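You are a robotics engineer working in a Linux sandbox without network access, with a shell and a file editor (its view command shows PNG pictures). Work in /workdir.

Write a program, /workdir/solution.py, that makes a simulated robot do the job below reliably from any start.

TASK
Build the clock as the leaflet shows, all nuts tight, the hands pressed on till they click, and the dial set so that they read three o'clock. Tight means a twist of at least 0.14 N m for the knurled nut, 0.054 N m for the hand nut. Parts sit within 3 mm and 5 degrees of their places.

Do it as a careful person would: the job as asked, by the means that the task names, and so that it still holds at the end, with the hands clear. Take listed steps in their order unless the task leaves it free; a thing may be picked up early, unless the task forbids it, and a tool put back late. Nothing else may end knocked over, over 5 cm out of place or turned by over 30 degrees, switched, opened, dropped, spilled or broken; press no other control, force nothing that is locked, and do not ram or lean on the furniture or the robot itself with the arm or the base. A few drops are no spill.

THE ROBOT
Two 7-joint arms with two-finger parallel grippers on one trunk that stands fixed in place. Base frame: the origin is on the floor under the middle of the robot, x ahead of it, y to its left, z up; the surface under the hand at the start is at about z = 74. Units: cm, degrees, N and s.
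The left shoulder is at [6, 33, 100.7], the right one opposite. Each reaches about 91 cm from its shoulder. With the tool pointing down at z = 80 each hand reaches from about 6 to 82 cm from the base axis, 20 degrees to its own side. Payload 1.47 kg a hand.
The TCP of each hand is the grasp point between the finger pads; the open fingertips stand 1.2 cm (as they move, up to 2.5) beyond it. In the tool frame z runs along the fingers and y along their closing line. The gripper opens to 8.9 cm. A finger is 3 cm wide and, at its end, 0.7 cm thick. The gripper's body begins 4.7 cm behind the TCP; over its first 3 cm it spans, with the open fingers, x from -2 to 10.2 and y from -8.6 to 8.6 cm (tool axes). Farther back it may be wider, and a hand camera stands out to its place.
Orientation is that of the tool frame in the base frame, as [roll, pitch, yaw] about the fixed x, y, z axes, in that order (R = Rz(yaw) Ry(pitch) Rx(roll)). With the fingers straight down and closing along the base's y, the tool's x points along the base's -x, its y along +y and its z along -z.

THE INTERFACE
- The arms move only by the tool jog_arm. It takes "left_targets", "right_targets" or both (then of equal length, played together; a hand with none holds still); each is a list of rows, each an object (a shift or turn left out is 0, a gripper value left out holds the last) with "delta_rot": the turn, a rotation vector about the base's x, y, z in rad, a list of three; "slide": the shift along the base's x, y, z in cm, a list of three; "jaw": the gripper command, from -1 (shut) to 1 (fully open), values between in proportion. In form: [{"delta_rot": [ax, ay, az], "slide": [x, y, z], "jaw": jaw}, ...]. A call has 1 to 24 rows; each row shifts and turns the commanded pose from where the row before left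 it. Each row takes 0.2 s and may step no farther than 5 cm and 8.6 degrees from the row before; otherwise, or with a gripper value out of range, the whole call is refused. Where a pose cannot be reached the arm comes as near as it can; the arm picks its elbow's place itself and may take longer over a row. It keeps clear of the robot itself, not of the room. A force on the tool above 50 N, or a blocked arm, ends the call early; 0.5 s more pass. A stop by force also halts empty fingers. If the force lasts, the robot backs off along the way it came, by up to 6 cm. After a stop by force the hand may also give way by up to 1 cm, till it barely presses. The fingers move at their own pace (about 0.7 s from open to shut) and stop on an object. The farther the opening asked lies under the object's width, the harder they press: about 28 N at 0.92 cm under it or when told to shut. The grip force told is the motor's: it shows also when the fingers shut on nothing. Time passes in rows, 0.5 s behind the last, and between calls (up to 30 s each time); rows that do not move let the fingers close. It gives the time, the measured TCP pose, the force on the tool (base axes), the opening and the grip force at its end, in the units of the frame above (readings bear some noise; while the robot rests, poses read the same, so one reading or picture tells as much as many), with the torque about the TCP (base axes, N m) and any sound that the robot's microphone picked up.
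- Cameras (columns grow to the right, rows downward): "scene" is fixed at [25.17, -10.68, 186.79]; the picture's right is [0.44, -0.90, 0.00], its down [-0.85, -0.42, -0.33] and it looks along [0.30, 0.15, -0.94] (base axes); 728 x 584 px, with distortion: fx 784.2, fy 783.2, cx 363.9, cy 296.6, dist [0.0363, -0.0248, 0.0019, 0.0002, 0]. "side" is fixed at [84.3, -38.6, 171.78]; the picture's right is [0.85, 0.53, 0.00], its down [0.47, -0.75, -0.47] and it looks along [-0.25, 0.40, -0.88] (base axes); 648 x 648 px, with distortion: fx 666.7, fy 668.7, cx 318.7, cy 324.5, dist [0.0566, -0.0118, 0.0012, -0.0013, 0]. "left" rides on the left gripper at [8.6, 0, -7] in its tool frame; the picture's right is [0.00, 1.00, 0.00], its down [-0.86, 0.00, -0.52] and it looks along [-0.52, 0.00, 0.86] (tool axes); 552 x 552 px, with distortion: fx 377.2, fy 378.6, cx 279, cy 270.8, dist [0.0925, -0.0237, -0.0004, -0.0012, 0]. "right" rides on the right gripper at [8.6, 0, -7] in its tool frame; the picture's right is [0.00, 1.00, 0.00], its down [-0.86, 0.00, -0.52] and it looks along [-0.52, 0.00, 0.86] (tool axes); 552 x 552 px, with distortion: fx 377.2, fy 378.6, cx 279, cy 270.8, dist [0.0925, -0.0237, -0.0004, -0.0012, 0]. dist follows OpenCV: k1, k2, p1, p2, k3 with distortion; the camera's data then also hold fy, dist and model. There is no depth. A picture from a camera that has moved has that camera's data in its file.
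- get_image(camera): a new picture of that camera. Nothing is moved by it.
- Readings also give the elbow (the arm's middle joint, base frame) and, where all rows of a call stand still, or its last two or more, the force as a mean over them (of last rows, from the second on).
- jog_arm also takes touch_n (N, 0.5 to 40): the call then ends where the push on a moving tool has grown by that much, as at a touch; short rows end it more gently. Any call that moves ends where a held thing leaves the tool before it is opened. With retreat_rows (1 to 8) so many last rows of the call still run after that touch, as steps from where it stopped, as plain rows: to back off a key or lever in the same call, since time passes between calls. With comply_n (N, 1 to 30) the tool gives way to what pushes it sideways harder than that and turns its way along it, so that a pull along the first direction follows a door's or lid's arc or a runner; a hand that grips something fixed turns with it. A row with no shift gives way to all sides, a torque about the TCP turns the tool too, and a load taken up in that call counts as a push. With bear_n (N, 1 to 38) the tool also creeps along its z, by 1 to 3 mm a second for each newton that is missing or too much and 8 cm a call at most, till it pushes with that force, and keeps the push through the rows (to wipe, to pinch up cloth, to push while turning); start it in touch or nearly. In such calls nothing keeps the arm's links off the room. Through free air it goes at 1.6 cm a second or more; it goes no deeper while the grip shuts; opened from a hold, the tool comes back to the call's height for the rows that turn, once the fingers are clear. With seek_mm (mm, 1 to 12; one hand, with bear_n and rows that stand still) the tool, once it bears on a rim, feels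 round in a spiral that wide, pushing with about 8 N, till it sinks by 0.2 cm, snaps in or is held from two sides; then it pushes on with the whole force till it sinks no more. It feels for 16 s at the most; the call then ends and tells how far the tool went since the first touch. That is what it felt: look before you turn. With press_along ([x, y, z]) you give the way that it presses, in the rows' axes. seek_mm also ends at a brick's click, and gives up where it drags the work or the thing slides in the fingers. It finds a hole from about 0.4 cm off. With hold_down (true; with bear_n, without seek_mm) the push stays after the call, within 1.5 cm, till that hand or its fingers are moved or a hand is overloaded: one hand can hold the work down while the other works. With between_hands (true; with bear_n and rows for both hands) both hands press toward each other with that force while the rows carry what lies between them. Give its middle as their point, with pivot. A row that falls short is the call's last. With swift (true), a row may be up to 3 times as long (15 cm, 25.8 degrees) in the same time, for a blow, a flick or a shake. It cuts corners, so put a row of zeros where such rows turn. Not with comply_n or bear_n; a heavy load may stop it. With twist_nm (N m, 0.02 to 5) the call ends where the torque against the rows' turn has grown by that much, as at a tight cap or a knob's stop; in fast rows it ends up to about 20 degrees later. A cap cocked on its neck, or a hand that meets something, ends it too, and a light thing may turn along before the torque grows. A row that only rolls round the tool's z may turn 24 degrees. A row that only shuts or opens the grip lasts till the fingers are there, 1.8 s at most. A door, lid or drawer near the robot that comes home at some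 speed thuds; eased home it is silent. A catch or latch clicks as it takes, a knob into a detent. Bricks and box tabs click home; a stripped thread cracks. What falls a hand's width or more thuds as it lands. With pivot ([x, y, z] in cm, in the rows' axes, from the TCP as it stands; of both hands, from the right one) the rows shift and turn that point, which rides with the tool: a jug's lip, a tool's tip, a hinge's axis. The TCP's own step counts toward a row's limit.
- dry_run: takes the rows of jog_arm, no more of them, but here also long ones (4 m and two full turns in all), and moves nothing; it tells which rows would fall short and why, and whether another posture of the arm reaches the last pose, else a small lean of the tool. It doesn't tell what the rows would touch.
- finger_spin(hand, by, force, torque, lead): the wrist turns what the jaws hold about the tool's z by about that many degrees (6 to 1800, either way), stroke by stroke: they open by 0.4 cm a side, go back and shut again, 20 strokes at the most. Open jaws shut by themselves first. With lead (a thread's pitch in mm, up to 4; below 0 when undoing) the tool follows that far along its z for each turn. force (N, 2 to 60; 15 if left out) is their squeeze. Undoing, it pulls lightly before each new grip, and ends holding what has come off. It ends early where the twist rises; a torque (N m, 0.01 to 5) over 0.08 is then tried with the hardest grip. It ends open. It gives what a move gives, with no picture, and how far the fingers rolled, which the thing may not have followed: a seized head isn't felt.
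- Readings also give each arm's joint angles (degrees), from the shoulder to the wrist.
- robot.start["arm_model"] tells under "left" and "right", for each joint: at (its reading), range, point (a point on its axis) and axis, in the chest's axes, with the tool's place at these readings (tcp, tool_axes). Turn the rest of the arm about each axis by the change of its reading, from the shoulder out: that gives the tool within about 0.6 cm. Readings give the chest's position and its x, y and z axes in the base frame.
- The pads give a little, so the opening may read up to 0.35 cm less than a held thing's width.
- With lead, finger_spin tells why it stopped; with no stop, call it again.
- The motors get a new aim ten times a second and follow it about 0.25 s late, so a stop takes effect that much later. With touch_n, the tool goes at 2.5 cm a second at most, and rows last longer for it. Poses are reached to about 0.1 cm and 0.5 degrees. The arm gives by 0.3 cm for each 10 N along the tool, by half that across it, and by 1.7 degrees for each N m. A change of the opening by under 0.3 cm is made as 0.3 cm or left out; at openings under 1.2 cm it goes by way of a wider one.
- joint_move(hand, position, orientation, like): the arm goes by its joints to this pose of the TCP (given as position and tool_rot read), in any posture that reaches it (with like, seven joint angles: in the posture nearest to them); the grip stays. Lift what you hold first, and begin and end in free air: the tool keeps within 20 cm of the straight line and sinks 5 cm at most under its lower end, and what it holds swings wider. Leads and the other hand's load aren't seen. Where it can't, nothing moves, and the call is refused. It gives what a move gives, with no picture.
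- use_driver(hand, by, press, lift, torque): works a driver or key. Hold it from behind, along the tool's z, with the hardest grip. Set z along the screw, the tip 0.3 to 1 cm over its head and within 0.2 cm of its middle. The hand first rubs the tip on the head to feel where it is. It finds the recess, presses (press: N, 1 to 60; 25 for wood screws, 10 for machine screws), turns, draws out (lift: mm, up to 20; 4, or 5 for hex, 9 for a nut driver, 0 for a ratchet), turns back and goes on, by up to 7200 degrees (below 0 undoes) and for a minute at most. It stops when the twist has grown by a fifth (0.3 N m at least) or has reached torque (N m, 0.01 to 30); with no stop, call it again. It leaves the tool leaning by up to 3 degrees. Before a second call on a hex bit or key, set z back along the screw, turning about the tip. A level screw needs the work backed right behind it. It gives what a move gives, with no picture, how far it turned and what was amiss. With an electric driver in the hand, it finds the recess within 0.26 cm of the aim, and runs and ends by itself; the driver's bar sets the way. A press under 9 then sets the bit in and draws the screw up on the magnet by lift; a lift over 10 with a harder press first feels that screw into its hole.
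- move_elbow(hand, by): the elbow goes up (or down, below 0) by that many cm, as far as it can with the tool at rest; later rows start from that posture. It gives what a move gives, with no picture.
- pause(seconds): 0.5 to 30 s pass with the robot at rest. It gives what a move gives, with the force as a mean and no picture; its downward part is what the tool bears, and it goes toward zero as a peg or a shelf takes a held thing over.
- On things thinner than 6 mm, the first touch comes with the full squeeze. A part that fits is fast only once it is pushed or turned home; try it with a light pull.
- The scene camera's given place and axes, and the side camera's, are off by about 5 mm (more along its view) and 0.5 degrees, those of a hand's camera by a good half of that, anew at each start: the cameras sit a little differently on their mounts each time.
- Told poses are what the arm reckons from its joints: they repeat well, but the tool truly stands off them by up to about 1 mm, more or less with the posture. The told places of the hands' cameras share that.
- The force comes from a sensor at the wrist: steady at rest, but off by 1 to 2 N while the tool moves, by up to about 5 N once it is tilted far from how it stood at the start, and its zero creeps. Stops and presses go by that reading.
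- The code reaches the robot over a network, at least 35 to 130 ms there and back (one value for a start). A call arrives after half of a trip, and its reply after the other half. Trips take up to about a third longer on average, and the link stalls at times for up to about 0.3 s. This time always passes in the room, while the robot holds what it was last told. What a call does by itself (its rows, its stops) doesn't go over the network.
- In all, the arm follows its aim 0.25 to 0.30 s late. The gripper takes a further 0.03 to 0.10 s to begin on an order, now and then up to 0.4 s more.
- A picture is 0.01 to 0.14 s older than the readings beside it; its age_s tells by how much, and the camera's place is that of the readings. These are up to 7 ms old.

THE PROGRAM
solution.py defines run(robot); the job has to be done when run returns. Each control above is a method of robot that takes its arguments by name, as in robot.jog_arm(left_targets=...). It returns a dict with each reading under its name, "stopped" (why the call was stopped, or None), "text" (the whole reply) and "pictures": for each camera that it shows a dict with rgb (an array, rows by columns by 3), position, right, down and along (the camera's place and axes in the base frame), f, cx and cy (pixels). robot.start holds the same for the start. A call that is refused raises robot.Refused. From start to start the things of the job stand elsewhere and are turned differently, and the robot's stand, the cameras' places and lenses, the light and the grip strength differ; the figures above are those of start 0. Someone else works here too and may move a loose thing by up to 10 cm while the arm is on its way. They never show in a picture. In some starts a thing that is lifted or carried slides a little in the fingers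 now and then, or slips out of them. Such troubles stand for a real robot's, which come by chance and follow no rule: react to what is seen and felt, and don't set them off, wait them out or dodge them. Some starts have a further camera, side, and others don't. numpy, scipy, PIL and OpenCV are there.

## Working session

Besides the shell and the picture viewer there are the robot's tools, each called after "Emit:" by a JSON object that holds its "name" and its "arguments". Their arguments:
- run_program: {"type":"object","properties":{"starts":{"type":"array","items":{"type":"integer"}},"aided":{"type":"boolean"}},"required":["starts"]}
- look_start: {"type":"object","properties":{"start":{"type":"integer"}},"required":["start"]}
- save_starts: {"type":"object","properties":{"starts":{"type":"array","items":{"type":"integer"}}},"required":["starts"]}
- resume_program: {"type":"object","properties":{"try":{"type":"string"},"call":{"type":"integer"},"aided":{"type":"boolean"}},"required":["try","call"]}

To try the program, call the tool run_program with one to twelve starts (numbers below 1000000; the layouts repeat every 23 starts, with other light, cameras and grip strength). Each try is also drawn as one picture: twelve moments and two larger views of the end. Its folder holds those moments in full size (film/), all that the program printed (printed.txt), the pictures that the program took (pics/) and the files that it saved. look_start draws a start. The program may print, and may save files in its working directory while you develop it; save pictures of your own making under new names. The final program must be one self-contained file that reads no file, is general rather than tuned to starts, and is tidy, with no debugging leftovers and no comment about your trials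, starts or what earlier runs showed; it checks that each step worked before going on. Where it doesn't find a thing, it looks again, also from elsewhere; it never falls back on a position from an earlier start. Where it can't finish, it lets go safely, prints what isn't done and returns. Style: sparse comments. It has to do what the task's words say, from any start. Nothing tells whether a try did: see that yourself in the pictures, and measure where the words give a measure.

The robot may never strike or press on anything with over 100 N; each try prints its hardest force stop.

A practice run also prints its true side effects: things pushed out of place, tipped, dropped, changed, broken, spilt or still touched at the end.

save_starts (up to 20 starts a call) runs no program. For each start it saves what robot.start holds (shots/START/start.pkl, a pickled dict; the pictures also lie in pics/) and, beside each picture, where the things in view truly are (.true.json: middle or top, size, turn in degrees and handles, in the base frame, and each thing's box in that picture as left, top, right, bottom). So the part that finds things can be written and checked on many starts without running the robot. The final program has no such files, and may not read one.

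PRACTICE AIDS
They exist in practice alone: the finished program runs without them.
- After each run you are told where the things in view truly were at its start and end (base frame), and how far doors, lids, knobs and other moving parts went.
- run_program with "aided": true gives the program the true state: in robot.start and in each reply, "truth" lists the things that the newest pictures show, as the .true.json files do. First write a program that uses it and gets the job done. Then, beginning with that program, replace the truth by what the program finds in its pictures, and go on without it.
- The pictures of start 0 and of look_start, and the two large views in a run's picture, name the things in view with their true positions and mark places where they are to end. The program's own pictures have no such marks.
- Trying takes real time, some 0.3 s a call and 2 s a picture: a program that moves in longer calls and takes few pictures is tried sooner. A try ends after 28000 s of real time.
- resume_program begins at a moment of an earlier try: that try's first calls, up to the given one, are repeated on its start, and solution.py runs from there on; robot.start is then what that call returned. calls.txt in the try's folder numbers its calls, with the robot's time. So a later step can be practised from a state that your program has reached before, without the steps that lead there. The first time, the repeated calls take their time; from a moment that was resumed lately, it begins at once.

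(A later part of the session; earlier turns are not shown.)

View /workdir/view/a.png

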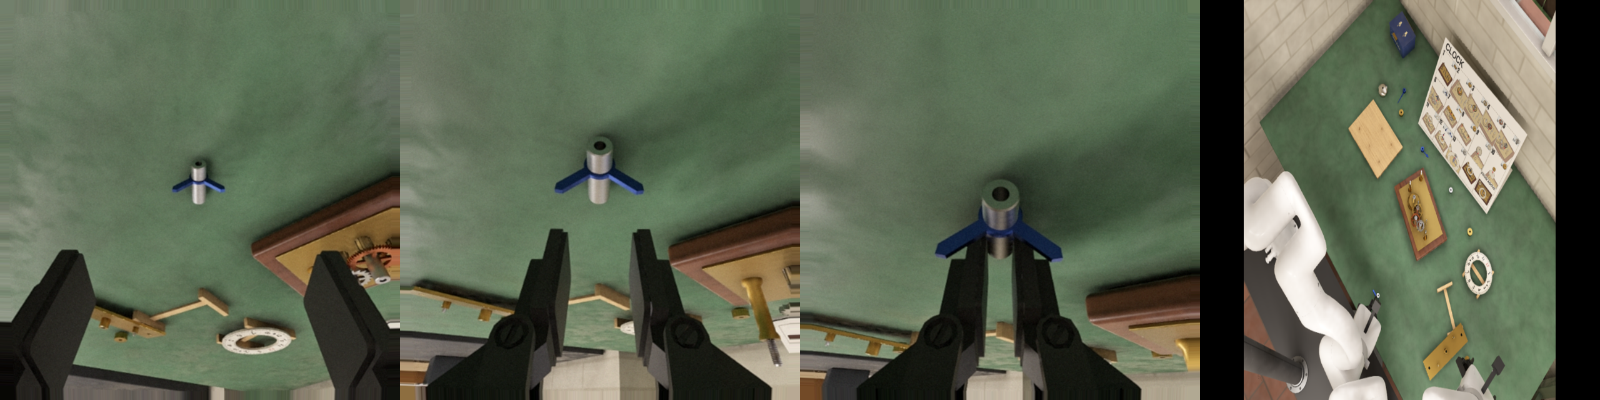

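```bash
cd /workdir; ls; wc -l dev/src/*.py; cat dev/build.sh; cat dev/cfg.json; cat dev/src/a_base.py dev/src/b_shapes.py
```

```text
dev
pics
runs
shots
solution.py
start0
view
   84 dev/src/a_base.py
  301 dev/src/b_shapes.py
  242 dev/src/c_vision.py
  362 dev/src/d_find.py
  192 dev/src/e_arm.py
  198 dev/src/f_plan.py
  622 dev/src/g_job.py
 2001 total
#!/bin/bash
# build.sh [dev]: concatenates src/*.py into dev/clock.py and solution.py
cd /workdir/dev; cat src/*.py > clock.py
if [ "$1" = dev ]; then cat clock.py hook.py > ../solution.py; elif [ "$1" = final ]; then cp clock.py ../solution.py; fi
{}
"""Builds the clock kit: finds each part with the hand cameras, fits it, and checks it.

Units are cm, degrees and N. Poses are 4x4 matrices; a part's origin is the middle of its foot.
"""
from copy import copy
from dataclasses import dataclass
from functools import cached_property

import cv2
import numpy as np
from scipy.optimize import linear_sum_assignment
from scipy.spatial import ConvexHull, cKDTree
from scipy.spatial.transform import Rotation

TABLE = 74.0
X, Y, Z = np.eye(3)


# ---------------------------------------------------------------- poses

def frame(position=(0, 0, 0), rotation=None):
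    pose = np.eye(4)
    pose[:3, 3] = position
    if rotation is not None:
        pose[:3, :3] = rotation
    return pose


def shift(x=0.0, y=0.0, z=0.0):
    return frame((x, y, z))


def turn(axis, degrees):
    x, y, z = axis
    cross = np.array([[0, -z, y], [z, 0, -x], [-y, x, 0]])
    angle = np.radians(degrees)
    return frame(rotation=np.eye(3) + np.sin(angle) * cross + (1 - np.cos(angle)) * cross @ cross)


def inverse(pose):
    return frame(-pose[:3, 3] @ pose[:3, :3], pose[:3, :3].T)


def apply(pose, points):
    return np.asarray(points, float) @ pose[:3, :3].T + pose[:3, 3]


def heading(pose):
    return np.degrees(np.arctan2(pose[1, 0] - pose[0, 1], pose[0, 0] + pose[1, 1]))


def tilt(pose):
    return np.degrees(np.arccos(np.clip(pose[2, 2], -1, 1)))


def wrap(degrees, period=360):
    return (degrees + period / 2) % period - period / 2


def apart(a, b):
    return float(np.linalg.norm(a[:3, 3] - b[:3, 3]))


def rotation_between(a, b):
    return Rotation.from_matrix(b[:3, :3] @ a[:3, :3].T).as_rotvec()


def aimed(yaw, pitch=0.0):
    """The tool pointing down with its camera toward yaw; pitch lifts the camera's side."""
    return turn(Z, yaw) @ turn(Y, -pitch) @ turn(X, 180)


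def grid(xs, ys):
    return np.stack(np.meshgrid(xs, ys, indexing="ij"), -1).reshape(-1, 2)


def at_height(points, z):
    return np.c_[points, np.full(len(points), z)]


def span(low, high, step):
    return np.linspace(low, high, max(2, int(np.ceil((high - low) / step)) + 1))


# ---------------------------------------------------------------- shapes

GREEN, STEEL, WOOD, BRASS, MAHOGANY, COPPER, BLUE, DARK = range(8)


class Shape:
    """Edge samples by which a thing is recognised, and surface points that the hand must miss.

    An edge shows when just one of its two faces is turned to the camera. It is judged by the
    change of material across it and, with the share given as shading, by its direction.
    """

    def __init__(self, colour, middle, radius, period=0, grain=0.2):
        self.colour, self.middle, self.radius = colour, np.array(middle, float), radius
        self.period, self.grain, self.reversible = period, grain, False
        self.edges = np.zeros((0, 15), np.float32)
        self.cloud = np.zeros((0, 3))

    @cached_property
    def hull(self):
        return self.cloud[ConvexHull(self.cloud).vertices]

    @cached_property
    def few_edges(self):
        """For a rough search: every other sample, but all those of round walls."""
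        wall = self.edges[:, 5] != 0
        rest = self.edges[~wall][::2].copy()
        rest[:, 13] *= 2
        return np.vstack([self.edges[wall], rest])

    def edge(self, points, tangent, face, other, colour, weight, shading=0.5):
        columns = [np.broadcast_to(c, points.shape) for c in (points, tangent, face, other)]
        extra = np.tile([colour, weight / len(points), shading], (len(points), 1))
        self.edges = np.vstack([self.edges, np.hstack(columns + [extra])]).astype(np.float32)

    def border(self, points, tangent, face, colour, weight, shading=0.5, sideways=False):
        """The edge of a flat face; with sideways, also as it shows when the face is seen edge on."""
        self.edge(points, tangent, Z * face, 0, colour, weight, shading)
        if sideways:
            side = np.cross(tangent, Z * face)
            self.edge(points, tangent, Z * face, 0.55 * side + 0.83 * Z * face, colour, weight, shading)

    def rim(self, radius, z, colour, weight=1.0, at=(0, 0), face=1, inner=False, count=20, **manner):
        out = spokes(count)
        tangent = np.cross(Z, out) * face * (-1 if inner else 1)
        self.border(out * radius + [*at, z], tangent, face, colour, weight, **manner)

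    def outline(self, corners, z, colour, weight=1.0, step=0.5, face=1, closed=True, **manner):
        corners = at_height(corners, z)
        sides = list(zip(corners, np.roll(corners, -1, 0)))[:None if closed else -1]
        total = sum(np.linalg.norm(b - a) for a, b in sides)
        for a, b in sides:
            length = np.linalg.norm(b - a)
            count = max(1, round(length / step))
            along = (np.arange(count)[:, None] + 0.5) / count
            self.border(a + along * (b - a), (b - a) / length * face, face, colour, weight * length / total, **manner)

    def wall(self, radius, heights, colour, weight=1.0, at=(0, 0), count=14):
        for z in heights:
            self.edge(spokes(count) * radius + [*at, z], -Z, spokes(count, 0.5), spokes(count, -0.5),
                      colour, weight * count / 2 / len(heights))

    def horizon(self, profile, colour, weight=1.0, count=20):
        """The line on a polished dome below which it mirrors the table."""
        out = spokes(count)
        normals = [(out * rise - Z * run) / np.hypot(run, rise) for run, rise in np.diff(profile, axis=0)]
        mirrors = [2 * normal[:, 2:] * normal - 0.8 * Z for normal in normals]
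        for (radius, z), above, below in zip(profile[1:], mirrors[1:], mirrors):
            self.edge(out * radius + Z * z, np.cross(Z, out), above, below, colour, weight)

    def tube(self, radius, bottom, top, at=(0, 0), inner=0.0):
        rings = [(radius, z) for z in span(bottom, top, 0.4)]
        rings += [(r, top) for r in np.arange(inner, radius - 0.2, 0.45)]
        self.cloud = np.vstack([self.cloud] + [spokes(int(r * 18) + 1) * r + [*at, z] for r, z in rings])

    def slab(self, xs, ys, top, step=0.4, pose=np.eye(4)):
        points = grid(span(*xs, step), span(*ys, step))
        self.cloud = np.vstack([self.cloud, apply(pose, at_height(points, top))])


def spokes(count, phase=0.0):
    angle = (np.arange(count) + phase) * 2 * np.pi / count
    return np.c_[np.cos(angle), np.sin(angle), np.zeros(count)]


def rectangle(x, y):
    return [(-x, -y), (x, -y), (x, y), (-x, y)]


def mirrored(side):
    return [(x, -y) for x, y in side] + [(x, y) for x, y in side[::-1] if y]


def add_hub(shape, above, below, pinion=0.615):
    shape.rim(0.615, 4.2, STEEL, 0.8, count=12, sideways=True)
    shape.rim(0.27, 4.2, DARK, 0.8, count=8)
    shape.wall(0.615, span(above + 0.3, 3.9, 0.7), STEEL, 0.8 if below else 0.3)
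    shape.rim(pinion, 0.03, STEEL, 0.6, face=-1, count=12, sideways=True)
    shape.rim(0.27, 0, DARK, 0.5, face=-1, count=8)
    if below:
        shape.wall(pinion, span(0.3, below - 0.6, 0.7), STEEL, 0.45 * (below - 0.6))
    shape.tube(0.615, 0, 4.2)
    shape.tube(pinion, 0, below, inner=pinion)


def wheel(colour, top, inner, outer):
    shape = Shape(colour, (0, 0, top), outer + 0.08)
    add_hub(shape, top, top - 0.3, pinion=0.82)
    for z, face in ((top, 1), (top - 0.3, -1)):
        shape.rim(outer, z, colour, 1.2, face=face, count=24, shading=0.2, sideways=True)
        shape.rim(inner, z, colour, 0.8, face=face, inner=True)
    shape.tube(outer + 0.08, top - 0.3, top)
    return shape


def barrel():
    shape = Shape(BRASS, (0, 0, 1.4), 2.85)
    add_hub(shape, 1.4, 0)
    shape.rim(2.17, 1.4, BRASS, 1.0, count=24, shading=1)
    shape.rim(2.79, 0.58, BRASS, 2.0, count=28, shading=0.2, sideways=True)
    shape.rim(2.79, 0.28, BRASS, 2.0, face=-1, count=28, shading=0.2, sideways=True)
    shape.tube(2.85, 0.28, 0.6, inner=2.3)
    shape.tube(2.15, 0.6, 1.4)
    return shape


def anchor():
    shape = Shape(BLUE, (0, -0.2, 2.4), 2.6, period=360)
    add_hub(shape, 2.95, 2.65)
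    for side in (-1, 1):
        arm = turn(Z, -90 + side * 53.6)
        corners = apply(arm, [(x, y, 0) for x, y in mirrored([(0.8, 0.25), (2.32, 0.25), (2.57, 0)])])
        shape.outline(corners[:, :2], 2.95, BLUE, 0.9, 0.35, closed=False, sideways=True)
        shape.outline(corners[:, :2], 2.65, BLUE, 0.9, 0.35, face=-1, closed=False, sideways=True)
        for z in (2.65, 2.95):
            shape.slab((0.6, 2.5), (-0.25, 0.25), z, pose=arm)
    shape.rim(0.79, 2.95, BLUE, 0.4, count=12, sideways=True)
    shape.rim(0.79, 2.65, BLUE, 0.4, face=-1, count=12, sideways=True)
    shape.tube(0.79, 2.65, 2.95, inner=0.79)
    return shape


def knob(colour, radius, height, hole, period=0):
    shape = Shape(colour, (0, 0, height / 2), radius, period)
    for z, face in ((height, 1), (0, -1)):
        shape.rim(radius, z, colour, 1.2, face=face, count=16, sideways=True)
        shape.rim(hole, z, DARK, 0.8, face=face, count=8)
    shape.wall(radius, (0.3 * height, 0.7 * height), colour, 0.3)
    shape.tube(radius, 0, height)
    shape.reversible = not period
    return shape


def pointer(side, yaw):
    shape = knob(BLUE, 0.72, 1.0, 0.27, period=360)
    corners = apply(turn(Z, yaw), [(x, y, 0) for x, y in mirrored(side)])[:, :2]
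    for z, face in ((0.2, 1), (0, -1)):
        shape.outline(corners, z, BLUE, 2.5, 0.35, face=face, closed=False, sideways=True)
        shape.slab((0.7, side[-1][0]), (-0.2, 0.2), z, pose=turn(Z, yaw))
    shape.radius = side[-1][0]
    return shape


def bell():
    shape = Shape(STEEL, (0, 0, 1.0), 2.35)
    angles = np.radians(np.linspace(0, 80, 10))
    shape.horizon(np.c_[np.cos(angles), np.sin(angles)] ** 0.7 * (2.45, 1.82), STEEL, 1.5)
    shape.rim(0.33, 1.8, DARK, 1.0, count=12)
    shape.rim(2.3, 0, STEEL, 1.0, face=-1)
    for radius, bottom, top in ((2.35, 0, 0.6), (1.9, 0.6, 1.2), (1.3, 1.2, 1.8)):
        shape.tube(radius, bottom, top, inner=max(0.0, 2 * radius - 2.6))
    return shape


PEGS = [(4.55, 1.2), (-4.55, -1.2)]
PILLARS = [(7.81, -1.5), (-7.81, -1.5)]
BELL_PILLAR = (-8.81, 4.51)
CENTRE_PIN = (0, -1.5)
PINS = {"barrel": (-3.51, -1.5), "centre wheel": CENTRE_PIN, "copper wheel": (2.2, -3.5),
        "escape wheel": (4.7, -2.41), "anchor": (4.7, 0.51)}


def plate():
    shape = Shape(BRASS, (0, 0, 0.4), 9.6, period=180, grain=0.4)
    shape.outline(rectangle(9.2, 2.69), 0.4, BRASS, 3.0, 0.7)
    shape.rim(0.7, 1.7, BRASS, 0.4, count=12)
    shape.rim(0.32, 1.7, DARK, 0.5, count=8)
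    for x, _ in PILLARS:
        shape.rim(0.36, 0.4, BRASS, 0.25, at=(x, 0), inner=True, count=8)
    for peg in PEGS:
        shape.rim(0.44, 1.2, BRASS, 0.2, at=peg, count=8, shading=1)
        shape.tube(0.44, 0.4, 1.7, at=peg)
    shape.slab((-9.2, 9.2), (-2.7, 2.7), 0.4)
    shape.slab((-9.2, 9.2), (-2.7, 2.7), 0, step=20)
    shape.tube(0.7, 0.4, 1.7)
    return shape


def ring():
    shape = Shape(STEEL, (0, 0, 0.3), 5.85, period=360, grain=0.4)
    shape.rim(5.82, 0.3, STEEL, 1.5, count=48)
    shape.rim(3.58, 0.3, STEEL, 1.0, inner=True, count=32)
    for peg in PEGS:
        shape.rim(0.24, 0.3, DARK, 0.35, at=peg, count=8)
    shape.tube(5.85, 0, 0.3, inner=3.6)
    return shape


def posts():
    """What stands on the plinth; its outline alone does not tell one end from the other."""
    shape = Shape(BRASS, (0, 0, 2.45), 14.2, period=360, grain=0.7)
    for at, shoulder in ((PILLARS[0], 6.8), (PILLARS[1], 6.8), (BELL_PILLAR, 6.1)):
        shape.rim(0.7, shoulder, BRASS, 0.2, at, count=10)
        shape.wall(0.54, (3.8, 4.6, 5.4), BRASS, 0.15, at)
        shape.wall(0.29, (shoulder + 0.7, shoulder + 1.2), STEEL, 0.15, at)
        shape.tube(0.7, 2.5, shoulder, at)
        shape.tube(0.3, shoulder, shoulder + 1.6, at)
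    for at in PINS.values():
        shape.tube(0.24, 2.5, 11.5 if at == CENTRE_PIN else 6.6, at)
    return shape


def plinth():
    shape = posts()
    shape.outline(rectangle(9.965, 6.069), 2.45, BRASS, 4.0, 0.6)
    shape.slab((-12, 12), (-7.5, 7.5), 2.45, step=0.6)
    shape.slab((-12, 12), (-7.5, 7.5), 0, step=3)
    return shape


def board():
    shape = Shape(WOOD, (0, 0, 1.0), 13.5, period=180, grain=0.7)
    shape.outline(rectangle(11, 7.8), 1.0, WOOD, 1.0, 0.8)
    shape.slab((-11, 11), (-7.8, 7.8), 1.0, step=0.5)
    shape.slab((-11, 11), (-7.8, 7.8), 0, step=3)
    for peg in grid((-7, 0, 7), (-4, 4)):
        shape.tube(0.2, 1.0, 2.4, peg)
    return shape


SHAPES = {
    "plinth": plinth(), "board": board(), "front plate": plate(), "chapter ring": ring(),
    "barrel": barrel(), "centre wheel": wheel(BRASS, 1.95, 1.75, 2.28),
    "copper wheel": wheel(COPPER, 2.4, 1.46, 1.96), "escape wheel": wheel(STEEL, 2.92, 1.16, 1.66),
    "anchor": anchor(), "bell": bell(),
    "minute hand": pointer([(0.7, 0.23), (4.9, 0.12), (5.4, 0)], 90),
    "hour hand": pointer([(0.7, 0.18), (2.25, 0.18), (2.66, 0.56), (3.8, 0)], 0),
    "knurled nut": knob(BRASS, 1.09, 1.2, 0.32), "hand nut": knob(STEEL, 0.85, 1.08, 0.27),
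}


# ---------------------------------------------------------------- the gripper

OPEN = 8.89


def tip(opening):
    """How far the fingertips stand beyond the TCP."""
    return np.sqrt(5.5 ** 2 - (opening / 2 - 0.9) ** 2) - 3.03


def finger_boxes(opening):
    """Corners (low, high) in the tool frame."""
    end, face = tip(opening), opening / 2
    one = np.array([[(-1.58, face, end - 3.9), (1.58, face + 0.71, end)],
                    [(-0.9, face + 0.7, end - 3.9), (0.9, face + 1.35, end - 0.9)],
                    [(-1.9, face + 0.3, end - 5.2), (1.9, face + 2.4, end - 3.2)],
                    [(-1.9, face + 0.2, -4.7), (1.9, max(5.2, face + 4.1), end - 4.6)]])
    other = one.copy()
    other[:, :, 1] = -one[:, ::-1, 1]
    return np.vstack([one, other])


BODY_BOXES = np.array([[(-2.2, -5.5, -7.7), (2.2, 5.5, -4.7)],
                       [(2.0, -2.3, -10.5), (10.6, 2.3, -4.7)],
                       [(-5.2, -5.5, -14.0), (4.5, 5.5, -7.7)],
                       [(-5.5, -5.5, -27.0), (5.5, 5.5, -14.0)]])
PALM_BOX = np.array([[(-2.2, -5.5, -6.0), (2.4, 5.5, -4.1)]])


def corners_of(boxes):
    picks = np.array([[i >> 2, i >> 1 & 1, i & 1] for i in range(8)])
    return boxes[:, picks, np.arange(3)]


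def open_fingers():
    """The outline that the open fingers show to the hand's own camera."""
    shape = Shape(DARK, (0, 0, 0), 5.0)
    face = OPEN / 2
    lines = [((1.585, face + 0.704, -0.2), (1.585, face + 0.704, 0.77), 12),
             ((1.435, face + 0.6, 1.12), (1.435, face + 0.3, 1.12), 4),
             ((1.1, face, 1.051), (-1.1, face, 1.051), 14),
             ((-1.451, face, 0.65), (-1.451, face, -2.15), 20)]
    for side in (1, -1):
        for a, b, count in lines:
            points = np.linspace(a, b, count) * [1, side, 1]
            along = (points[-1] - points[0]) / np.linalg.norm(points[-1] - points[0])
            shape.edge(points, along * side, -Z, 0, DARK, count)
    return shape
```

```bash
cd /workdir; cat dev/src/e_arm.py
```

```text
# ---------------------------------------------------------------- the arms

CRUISE, POISED, LIFT = 97.0, 4.5, 3.0


class Setback(Exception):
    """A step went wrong in a way that a new look and a new try may mend."""


class Arm:
    """One arm: its reach, its moves, its gripper and its camera."""

    def __init__(self, robot, side):
        self.robot, self.side, self.reply = robot, side, robot.start
        model = robot.start["arm_model"][side]
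        chest = frame(robot.start["chest position"], np.array(robot.start["chest axes"]).T)
        self.zero, self.limits = np.radians(model["at"]), np.radians(model["range"])
        self.points, axes = apply(chest, model["point"]), np.array(model["axis"]) @ chest[:3, :3].T
        self.axes = axes / np.linalg.norm(axes, axis=1, keepdims=True)
        self.tool = chest @ frame(model["tcp"], np.array(model["tool_axes"]).T)
        self.shoulder = self.points[1, :2]
        self.home = self.lookout(42, 43 if side == "left" else -47)
        self.pose = self.measured()
        self.mount, self.green, self.held = None, None, None

    @staticmethod
    def lookout(x, y, z=110):
        """The pose that has the camera at this place, looking straight down."""
        pose = aimed(0, 31)
        return frame(np.array([x, y, z]) - apply(pose, CAMERA[:3, 3])) @ pose

    def chain(self, angles):
        """For rows of joint angles: the tool's poses, and each joint's point and axis."""
        links, points, axes = np.tile(np.eye(4), (len(angles), 1, 1)), [], []
        for point, axis, change in zip(self.points, self.axes, (angles - self.zero).T):
            points.append(links[:, :3, :3] @ point + links[:, :3, 3])
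            axes.append(links[:, :3, :3] @ axis)
            joint = np.tile(np.eye(4), (len(angles), 1, 1))
            joint[:, :3, :3] = Rotation.from_rotvec(np.outer(change, axis)).as_matrix()
            joint[:, :3, 3] = point - joint[:, :3, :3] @ point
            links = links @ joint
        return links @ self.tool, np.stack(points, 1), np.stack(axes, 1)

    def reach(self, poses):
        """For each pose: whether it is reached with the elbow straight up, the joint angles, and the wrist."""
        poses, moving = np.array(poses), [0, 1, 3, 4, 5]
        angles = np.tile([0, 0.2, 0, 1.7, 0, 1.2, 0], (len(poses), 1))
        x, y = (poses[:, :2, 3] - self.shoulder).T
        angles[:, 0] = np.arctan2(y, x) * np.sign(self.axes[0, 2])
        for _ in range(30):
            tools, points, axes = self.chain(angles)
            along, axes, levers = tools[:, None, :3, 2], axes[:, moving], tools[:, None, :3, 3] - points[:, moving]
            error = np.c_[(poses - tools)[:, :3, 3] / 30, (poses - tools)[:, :3, 2]]
            if np.abs(error).max() < 1e-4:
                break
            slope = np.concatenate([np.cross(axes, levers) / 30, np.cross(axes, along)], 2)
            step = np.linalg.solve(slope @ slope.transpose(0, 2, 1) + 3e-4 * np.eye(5), slope @ error[..., None])[..., 0]
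            angles[:, moving] += step / np.maximum(1, np.abs(step).max(1, keepdims=True) / 0.4)
        roll = tools[:, :3, :3].transpose(0, 2, 1) @ poses[:, :3, :3]
        angles[:, 6] = np.arctan2(roll[:, 1, 0], roll[:, 0, 0]) * np.sign(self.axes[6] @ self.tool[:3, 2])
        within = ((angles > self.limits[:, 0] + 0.1) & (angles < self.limits[:, 1] - 0.1)).all(1)
        return within & (np.abs(error).max(1) < 1e-3) & (angles[:, 3] > 0.5), np.degrees(angles), points[:, 4]

    def first_reached(self, poses):
        return next((pose for pose, reached in zip(poses, self.reach(poses)[0]) if reached), None)

    def leaves_free(self, poses):
        """Which poses of the other hand are well clear of this one while it is parked."""
        return np.linalg.norm(poses[:, :2, 3] - self.home[:2, 3], axis=1) > 23

    def standing_back(self, pose):
        """Where the camera has a good view of what the fingers are to take at this pose."""
        inward = self.shoulder - pose[:2, 3]
        inward /= np.linalg.norm(inward)
        poses = [shift(*inward * nearer) @ pose @ shift(z=-back) for back in (11, 8) for nearer in (0, 1.5, 3, 5)]
        return next(iter(np.array(poses)[self.reach(poses)[0]]), pose @ shift(z=-POISED))

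    def read(self, name):
        return self.reply[f"{self.side}_{name}"]

    def measured(self):
        return frame(self.read("position"), Rotation.from_euler("xyz", self.read("tool_rot"), degrees=True).as_matrix())

    def command(self, control, aim=None, **arguments):
        """Makes a call and tells why it stopped, if it did. A pose that was reached is known better than it reads."""
        try:
            self.reply = getattr(self.robot, control)(**arguments)
        except self.robot.Refused as refusal:
            raise Setback(f"the {self.side} arm refused a move: {refusal}") from None
        self.pose = self.measured()
        if aim is not None and apart(aim, self.pose) < 0.2 and np.linalg.norm(rotation_between(aim, self.pose)) < 0.012:
            self.pose = aim
        stopped = self.reply["stopped"]
        if self.held and (self.read("opening") < self.held.grip.width / 2 or "left the tool" in str(stopped)):
            kind, self.held = self.held.kind, None
            raise Setback(f"the {kind} slipped out of the fingers")
        return stopped

    def jog(self, rows, aim=None, **options):
        for part in np.array_split(rows, (len(rows) + 23) // 24):
            if stopped := self.command("jog_arm", aim, **{f"{self.side}_targets": list(part)}, **options):
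                return stopped
        return None

    def glide(self, *poses, step=3.0, opening=None, **options):
        """Goes straight through the poses, easing in and out, and tells why it stopped, if it did."""
        rows = []
        for last, pose in zip((self.pose, *poses), poses):
            slide, spin = pose[:3, 3] - last[:3, 3], rotation_between(last, pose)
            count = int(1.4 * max(np.linalg.norm(slide) / step, np.degrees(np.linalg.norm(spin)) / 8)) + 1
            rows += [jog_row(slide * share, spin * share) for share in easing(count)]
        if opening is not None:
            rows[0]["jaw"] = jaw(opening)
        return self.jog(rows + [{}], poses[-1], **options)

    def follow(self, path):
        """Goes along closely spaced poses, one to a row; tells whether it got to the last."""
        if apart(self.pose, path[0]) > 0.5:
            self.go(path[0], step=2.0)
        rows = [jog_row(b[:3, 3] - a[:3, 3], rotation_between(a, b)) for a, b in zip([self.pose, *path[1:]], path[1:])]
        if stopped := self.jog(rows + [{}], path[-1]):
            raise Setback(f"the {self.side} arm did not get through: {stopped}")
        return apart(self.pose, path[-1]) < 1 and np.linalg.norm(rotation_between(self.pose, path[-1])) < 0.05

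    def go(self, *poses, **options):
        if stopped := self.glide(*poses, **options):
            raise Setback(f"the {self.side} arm did not get through: {stopped}")

    def way_up(self, pose):
        """Two poses: straight up from this one as far as the arm goes, then at cruising height."""
        rises = np.arange(CRUISE - pose[2, 3], 0, -1.5)
        high = self.first_reached([shift(z=rise) @ pose for rise in (*rises, 0)])
        inward = self.shoulder - pose[:2, 3]
        distance = np.linalg.norm(inward)
        over = self.first_reached([shift(*inward * max(0, 1 - limit / distance), max(0, CRUISE - pose[2, 3])) @ pose
                                   for limit in range(64, 30, -4)])
        return [pose if high is None else high] + ([] if over is None else [over])

    def rise(self):
        way = self.way_up(self.pose)
        if apart(way[-1], self.pose) > 1.5:
            self.go(*way)

    def swing(self, pose):
        reached, angles, _ = self.reach([pose])
        if not reached[0]:
            raise Setback(f"the {self.side} arm cannot reach a pose")
        orientation = Rotation.from_matrix(pose[:3, :3]).as_euler("xyz", degrees=True)
        if stopped := self.command("joint_move", pose, hand=self.side, position=pose[:3, 3].tolist(),
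                                   orientation=orientation.tolist(), like=angles[0].tolist()):
            raise Setback(f"the {self.side} arm did not get through: {stopped}")

    def travel(self, pose, **options):
        """Goes to a pose by way of the cruising height."""
        self.rise()
        way = self.way_up(pose)
        self.swing(way[-1])
        self.go(*way[-2::-1], pose, **options)

    def park(self):
        if apart(self.pose, self.home) > 1:
            self.rise()
            self.swing(self.home)

    def grip(self, opening):
        self.jog([{"jaw": jaw(opening)}], self.pose)
        return self.read("opening")

    def picture(self):
        return self.robot.get_image(camera=self.side)["pictures"][self.side]

    def view(self, picture):
        return View(picture, self.mount, self.green, self.read("opening"), self.side)

    def look(self):
        view = self.view(self.picture())
        self.pose = view.tool
        return view


def jaw(opening):
    return float(np.clip(2 * opening / OPEN - 1, -1, 1))


def jog_row(slide, spin=np.zeros(3)):
    return {"slide": np.array(slide, float).tolist(), "delta_rot": np.array(spin, float).tolist()}


def easing(count):
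    """The shares of a way for so many rows, small at both ends."""
    shares = np.sin(np.pi * (np.arange(count) + 1) / (count + 1)) ** 0.5
    return shares / shares.sum()
```

```bash
cd /workdir; cat dev/src/f_plan.py
```

```text
# ---------------------------------------------------------------- grasps

@dataclass
class Grip:
    """Where the fingers take a part: on a band of its round wall, from low to high above its foot."""
    width: float
    low: float
    high: float
    steepest: float = 0     # the lean of the tool with which the part may still be fitted
    facing: float = None    # the side of the part that should be turned to the camera
    offset: float = 0       # from the part's axis, along the closing line

    @property
    def opening(self):
        return self.width + 1.5


GRIPS = {
    "barrel": Grip(1.2, 2.7, 4.2, 10), "centre wheel": Grip(1.2, 2.7, 4.2, 10),
    "copper wheel": Grip(1.2, 2.8, 4.2, 10), "escape wheel": Grip(1.2, 3.15, 4.2, 10),
    "anchor": Grip(1.2, 3.15, 4.2, 10, facing=-90), "front plate": Grip(1.4, 0.6, 1.7, 10, facing=90),
    "knurled nut": Grip(2.17, 0.25, 1.2), "hand nut": Grip(1.65, 0.25, 1.05), "bell": Grip(4.74, 0.1, 0.5, 10),
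    "chapter ring": Grip(2.59, -0.4, 0.3, 30, offset=4.52),
    "hour hand": Grip(1.42, 0.35, 1.0, facing=0), "minute hand": Grip(1.42, 0.35, 1.0, facing=90),
}
# Where a toppled part may be taken at any pitch, only to be turned: width, height, distance from the axis, bearing.
UPPER_HUB = (1.2, 3.6)
WAISTS = {
    "barrel": [(5.65, 0.43), UPPER_HUB], "centre wheel": [(4.65, 1.8), UPPER_HUB],
    "copper wheel": [(4.0, 2.25), UPPER_HUB], "escape wheel": [(3.3, 2.77), UPPER_HUB],
    "anchor": [(1.2, 1.2), UPPER_HUB, (0.5, 2.8, 1.7, -36.4), (0.5, 2.8, 1.7, -143.6)],
    "bell": [(4.74, 0.3)], "knurled nut": [(2.17, 0.6)], "hand nut": [(1.65, 0.55)],
    **{hand: [(1.42, 0.3), (1.42, 0.75)] for hand in HANDS},
}
AZIMUTHS = 24
PITCHES = (0, 10, -10, 20, -20, 30, -30, 40, -40, 50, -50, 60, 70)
# The lean from which a part that is let go still falls onto its foot.
STEADY = {kind: 7 if kind in HUBS[1:] else 52 if kind in ("bell", *HANDS) else 38 for kind in GRIPS}


@dataclass(eq=False)
class Load(Thing):
    """A part in the fingers, with its pose in the tool's frame."""
    grip: Grip = None
    origin: np.ndarray = None   # the tool's pose where the part was taken
    gauged: np.ndarray = None   # its pose when the view was taken
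    view: View = None

    @property
    def pitch(self):
        return np.degrees(np.arctan2(self.pose[0, 2], -self.pose[2, 2]))


def azimuths(thing, count):
    uphill = np.degrees(np.arctan2(thing.pose[2, 1], thing.pose[2, 0])) if tilt(thing.pose) > 25 else 0
    return uphill + np.arange(count) * 360 / count


def grasps(thing):
    """The tool's poses in the part's frame, with their pitch against its axis and a small cost for each."""
    grip, shape = GRIPS[thing.kind], thing.shape
    low = max(grip.low, TABLE + 0.06 - thing.pose[2, 3]) if tilt(thing.pose) < 5 else grip.low
    poses, pitches, costs = [], [], []
    for pitch, aside in [(pitch, 0) for pitch in PITCHES] + [(0, 0.9), (0, -0.9)]:
        # The finger's lowest corner stays at the band's foot, and the pad still covers the band's upper half.
        angle, band = np.radians(abs(pitch)), 0.65 * (grip.high - low)
        behind = min(1.58, band * (np.cos(angle) - 0.55) / np.sin(angle)) if pitch else 0
        side = np.sign(pitch)
        finger = shift(aside - side * behind, 0, low) @ aimed(0, pitch) @ shift(side * 1.58, 0, -tip(grip.width))
        for azimuth in azimuths(thing, AZIMUTHS):
            away = 0 if grip.facing is None else abs(wrap(azimuth - grip.facing, shape.period)) / shape.period
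            for offset in {grip.offset, -grip.offset}:
                poses.append(turn(Z, azimuth) @ shift(y=offset) @ finger)
                pitches.append(pitch)
                costs.append(1.5 * away + 1.5 * (pitch > 60) + 4 * abs(aside))
    return grip, np.array(poses), np.array(pitches), np.array(costs)


def waist_grasps(thing, width, height, distance=0, bearing=None):
    """Like grasps, but from all round one of the part's waists, wherever the part itself is not in the way."""
    shape = thing.shape
    bearings = azimuths(thing, AZIMUTHS if shape.period else 2) if bearing is None else (bearing, bearing + 180)
    waist = frame(apply(turn(Z, bearing or 0), (distance, 0, height)))
    pitches = [pitch for pitch in range(-170, 181, 10) if abs(pitch) > 30]
    pads = np.array([(0, 0.9), (0, 0.5), (0.95, 0.45), (-0.95, 0.45), (1.25, 0.55), (-1.25, 0.55)])
    approaches = np.array([waist @ turn(Z, azimuth) @ aimed(0, pitch) for azimuth in bearings for pitch in pitches])
    downward = approaches[:, :, 2] @ thing.pose[2] < -0.4
    offsets = [shift(aside, 0, depth - tip(width)) for aside, depth in pads]
    poses = (approaches[downward, None] @ offsets).reshape(-1, 4, 4)
    pitches = np.repeat(np.tile(pitches, len(bearings))[downward], len(pads))
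    costs = np.tile(2 + pads[:, 0] ** 2 - pads[:, 1], downward.sum())
    x, y, z = np.moveaxis((shape.cloud - poses[:, None, :3, 3]) @ poses[:, :3, :3], -1, 0)
    blocked = (z < -3.8) | (np.abs(x) < 1.78) & (np.abs(y) > width / 2 + 0.16) & (z < tip(width) + 0.2)
    free = ~blocked.any(1)
    return Grip(width, height - 0.15, height + 0.15), poses[free], pitches[free], costs[free]


def righting_cost(kind, lean):
    """The trouble that is left after a part is let go at this lean."""
    return 2 * lean / STEADY[kind] if lean <= STEADY[kind] else 10 + lean / 12


def fallen(kind, pose):
    """Where a part is likely to lie after it is let go just over the table."""
    if tilt(pose) <= STEADY[kind]:
        return shift(*pose[:2, 3], TABLE) @ turn(Z, heading(pose))
    return pose


def swept_boxes(closed, opened):
    """One half of the gripper as it shuts, with a margin round its body."""
    fingers = np.stack([finger_boxes(closed)[:4, 0], finger_boxes(opened)[:4, 1]], 1)
    fingers[0, 1, 2] = tip(closed)
    return np.vstack([fingers, BODY_BOXES + [[-0.6], [0.6]]])


def lowest_point(tools, boxes):
    corners = corners_of(np.vstack([boxes, boxes * [1, -1, 1]])).reshape(-1, 3)
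    return (tools[..., 2, :3] @ corners.T).min(-1) + tools[..., 2, 3]


def clearance(tool, wrist, boxes, cloud):
    """How near the gripper comes to the cloud; below 0.1 is too near."""
    lowest = lowest_point(tool, boxes)
    if wrist[2] < TABLE + 7.5:
        return 0.0
    cloud = cloud[cloud[:, 2] > lowest - 0.07]
    if (np.sum((cloud - wrist) ** 2, 1) < 7 ** 2).any():
        return 0.0
    points = apply(inverse(tool), cloud)
    points[:, 1] = np.abs(points[:, 1])
    points = points[((points < boxes.max((0, 1)) + 1.5) & (points > boxes.min((0, 1)) - 1.5)).all(1)]
    outside = np.maximum(np.maximum(boxes[:, :1] - points, points - boxes[:, 1:]), 0)
    return float(np.sqrt(np.min(np.sum(outside ** 2, 2), initial=2.25)))


def tool_costs(arm, other, tools, beside, boxes, cloud):
    """How awkward each tool pose is; infinite unless it and the poses beside it are reached and free."""
    costs = np.full(len(tools), np.inf)
    use = np.flatnonzero((lowest_point(tools, boxes) > TABLE + 0.03) & other.leaves_free(tools))
    if not len(use):
        return costs
    reached, angles, wrists = arm.reach(np.vstack([poses[use] for poses in (tools, *beside)]))
    elbows = angles[:, 3].reshape(-1, len(use)).min(0)
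    for i in np.flatnonzero(reached.reshape(-1, len(use)).all(0)):
        gap = clearance(tools[use[i]], wrists[i], boxes, cloud)
        if gap > 0.1:
            posture = (angles[i, 6] / 160) ** 4 + max(0, 50 - elbows[i]) / 20 + np.interp(angles[i, 5], (10, 30), (2.5, 0))
            costs[use[i]] = 4 * (1 - gap / 1.5) ** 3 + posture
    return costs


def curve(start, goal, swing, bulge):
    """Closely spaced poses at height 0 that bend to one side while the tool swings about the vertical."""
    rest = rotation_between(start, turn(Z, -swing) @ goal)
    way = (goal - start)[:2, 3]
    length = np.linalg.norm(way)
    count = int(1.3 * max(np.hypot(length, 3 * bulge) / 3.5, np.hypot(swing, np.degrees(np.linalg.norm(rest))) / 8)) + 2
    shares = np.cumsum(np.r_[0, easing(count)])
    path = np.array([turn(Z, swing * share) @ frame(rotation=Rotation.from_rotvec(rest * share).as_matrix())
                     @ frame(rotation=start[:3, :3]) for share in shares])
    aside = np.array([-way[1], way[0]]) * bulge / max(length, 1.0)
    path[:, :2, 3] = start[:2, 3] + np.outer(shares, way) + np.outer(4 * shares * (1 - shares), aside)
    return path


def low_path(arm, other, goal, cloud, ground):
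    """Poses that take the load to the goal just over the cloud, round bulky things and mostly over the bare table."""
    start, load = arm.pose, arm.held
    heights = np.maximum(cv2.dilate(height_map(cloud), np.ones((5, 5))), TABLE + 1.0) + 1.2
    perils = 8 * cv2.blur(1.0 - ground.bare.reshape(heights.shape), (7, 7), borderType=cv2.BORDER_REPLICATE)
    boxes = np.vstack([finger_boxes(load.grip.width), BODY_BOXES])
    body = np.vstack([load.cloud()[::3]] + [at_height(grid(span(x0, x1, 2), span(y0, y1, 2)), z)
                                            for (x0, y0, _), (x1, y1, z) in boxes])
    yaw = wrap(np.degrees(np.arctan2(goal[1, 1], goal[0, 1]) - np.arctan2(start[1, 1], start[0, 1])))
    options = []
    for swing in (yaw, yaw - np.copysign(360, yaw)):
        for bulge in (0, 6, -6, 12, -12, 19, -19):
            path = curve(start, goal, swing, bulge)
            points = body @ path[:, :3, :3].transpose(0, 2, 1) + path[:, None, :3, 3]
            needed = (heights[cell_index(points)] - points[..., 2]).max(1)
            needed[[0, -1]] = np.maximum(needed[[0, -1]], (start[2, 3], goal[2, 3]))
            rows = np.arange(len(path))
            path[:, 2, 3] = (needed - 1.8 * np.maximum(0, np.abs(rows - rows[:, None]) - 1)).max(1)
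            falls = points[..., 2].min(1) + path[:, 2, 3] - TABLE
            options.append((np.sum(falls + perils[cell_index(path[:, :3, 3])]), path))
    boxes = np.vstack([boxes, [[load.cloud().min(0), load.cloud().max(0)]]])
    boxes[-1, 1, 1] = np.abs(boxes[-1, :, 1]).max()
    for _, path in sorted(options, key=lambda option: option[0]):
        reached, angles, wrists = arm.reach(path)
        if ((reached & other.leaves_free(path)).all() and np.abs(np.diff(angles, axis=0)).max() < 30
                and all(clearance(tool, wrist, boxes, ground.bulky) > 0.3 for tool, wrist in zip(path[2:-2], wrists[2:]))):
            return path
    return None
```

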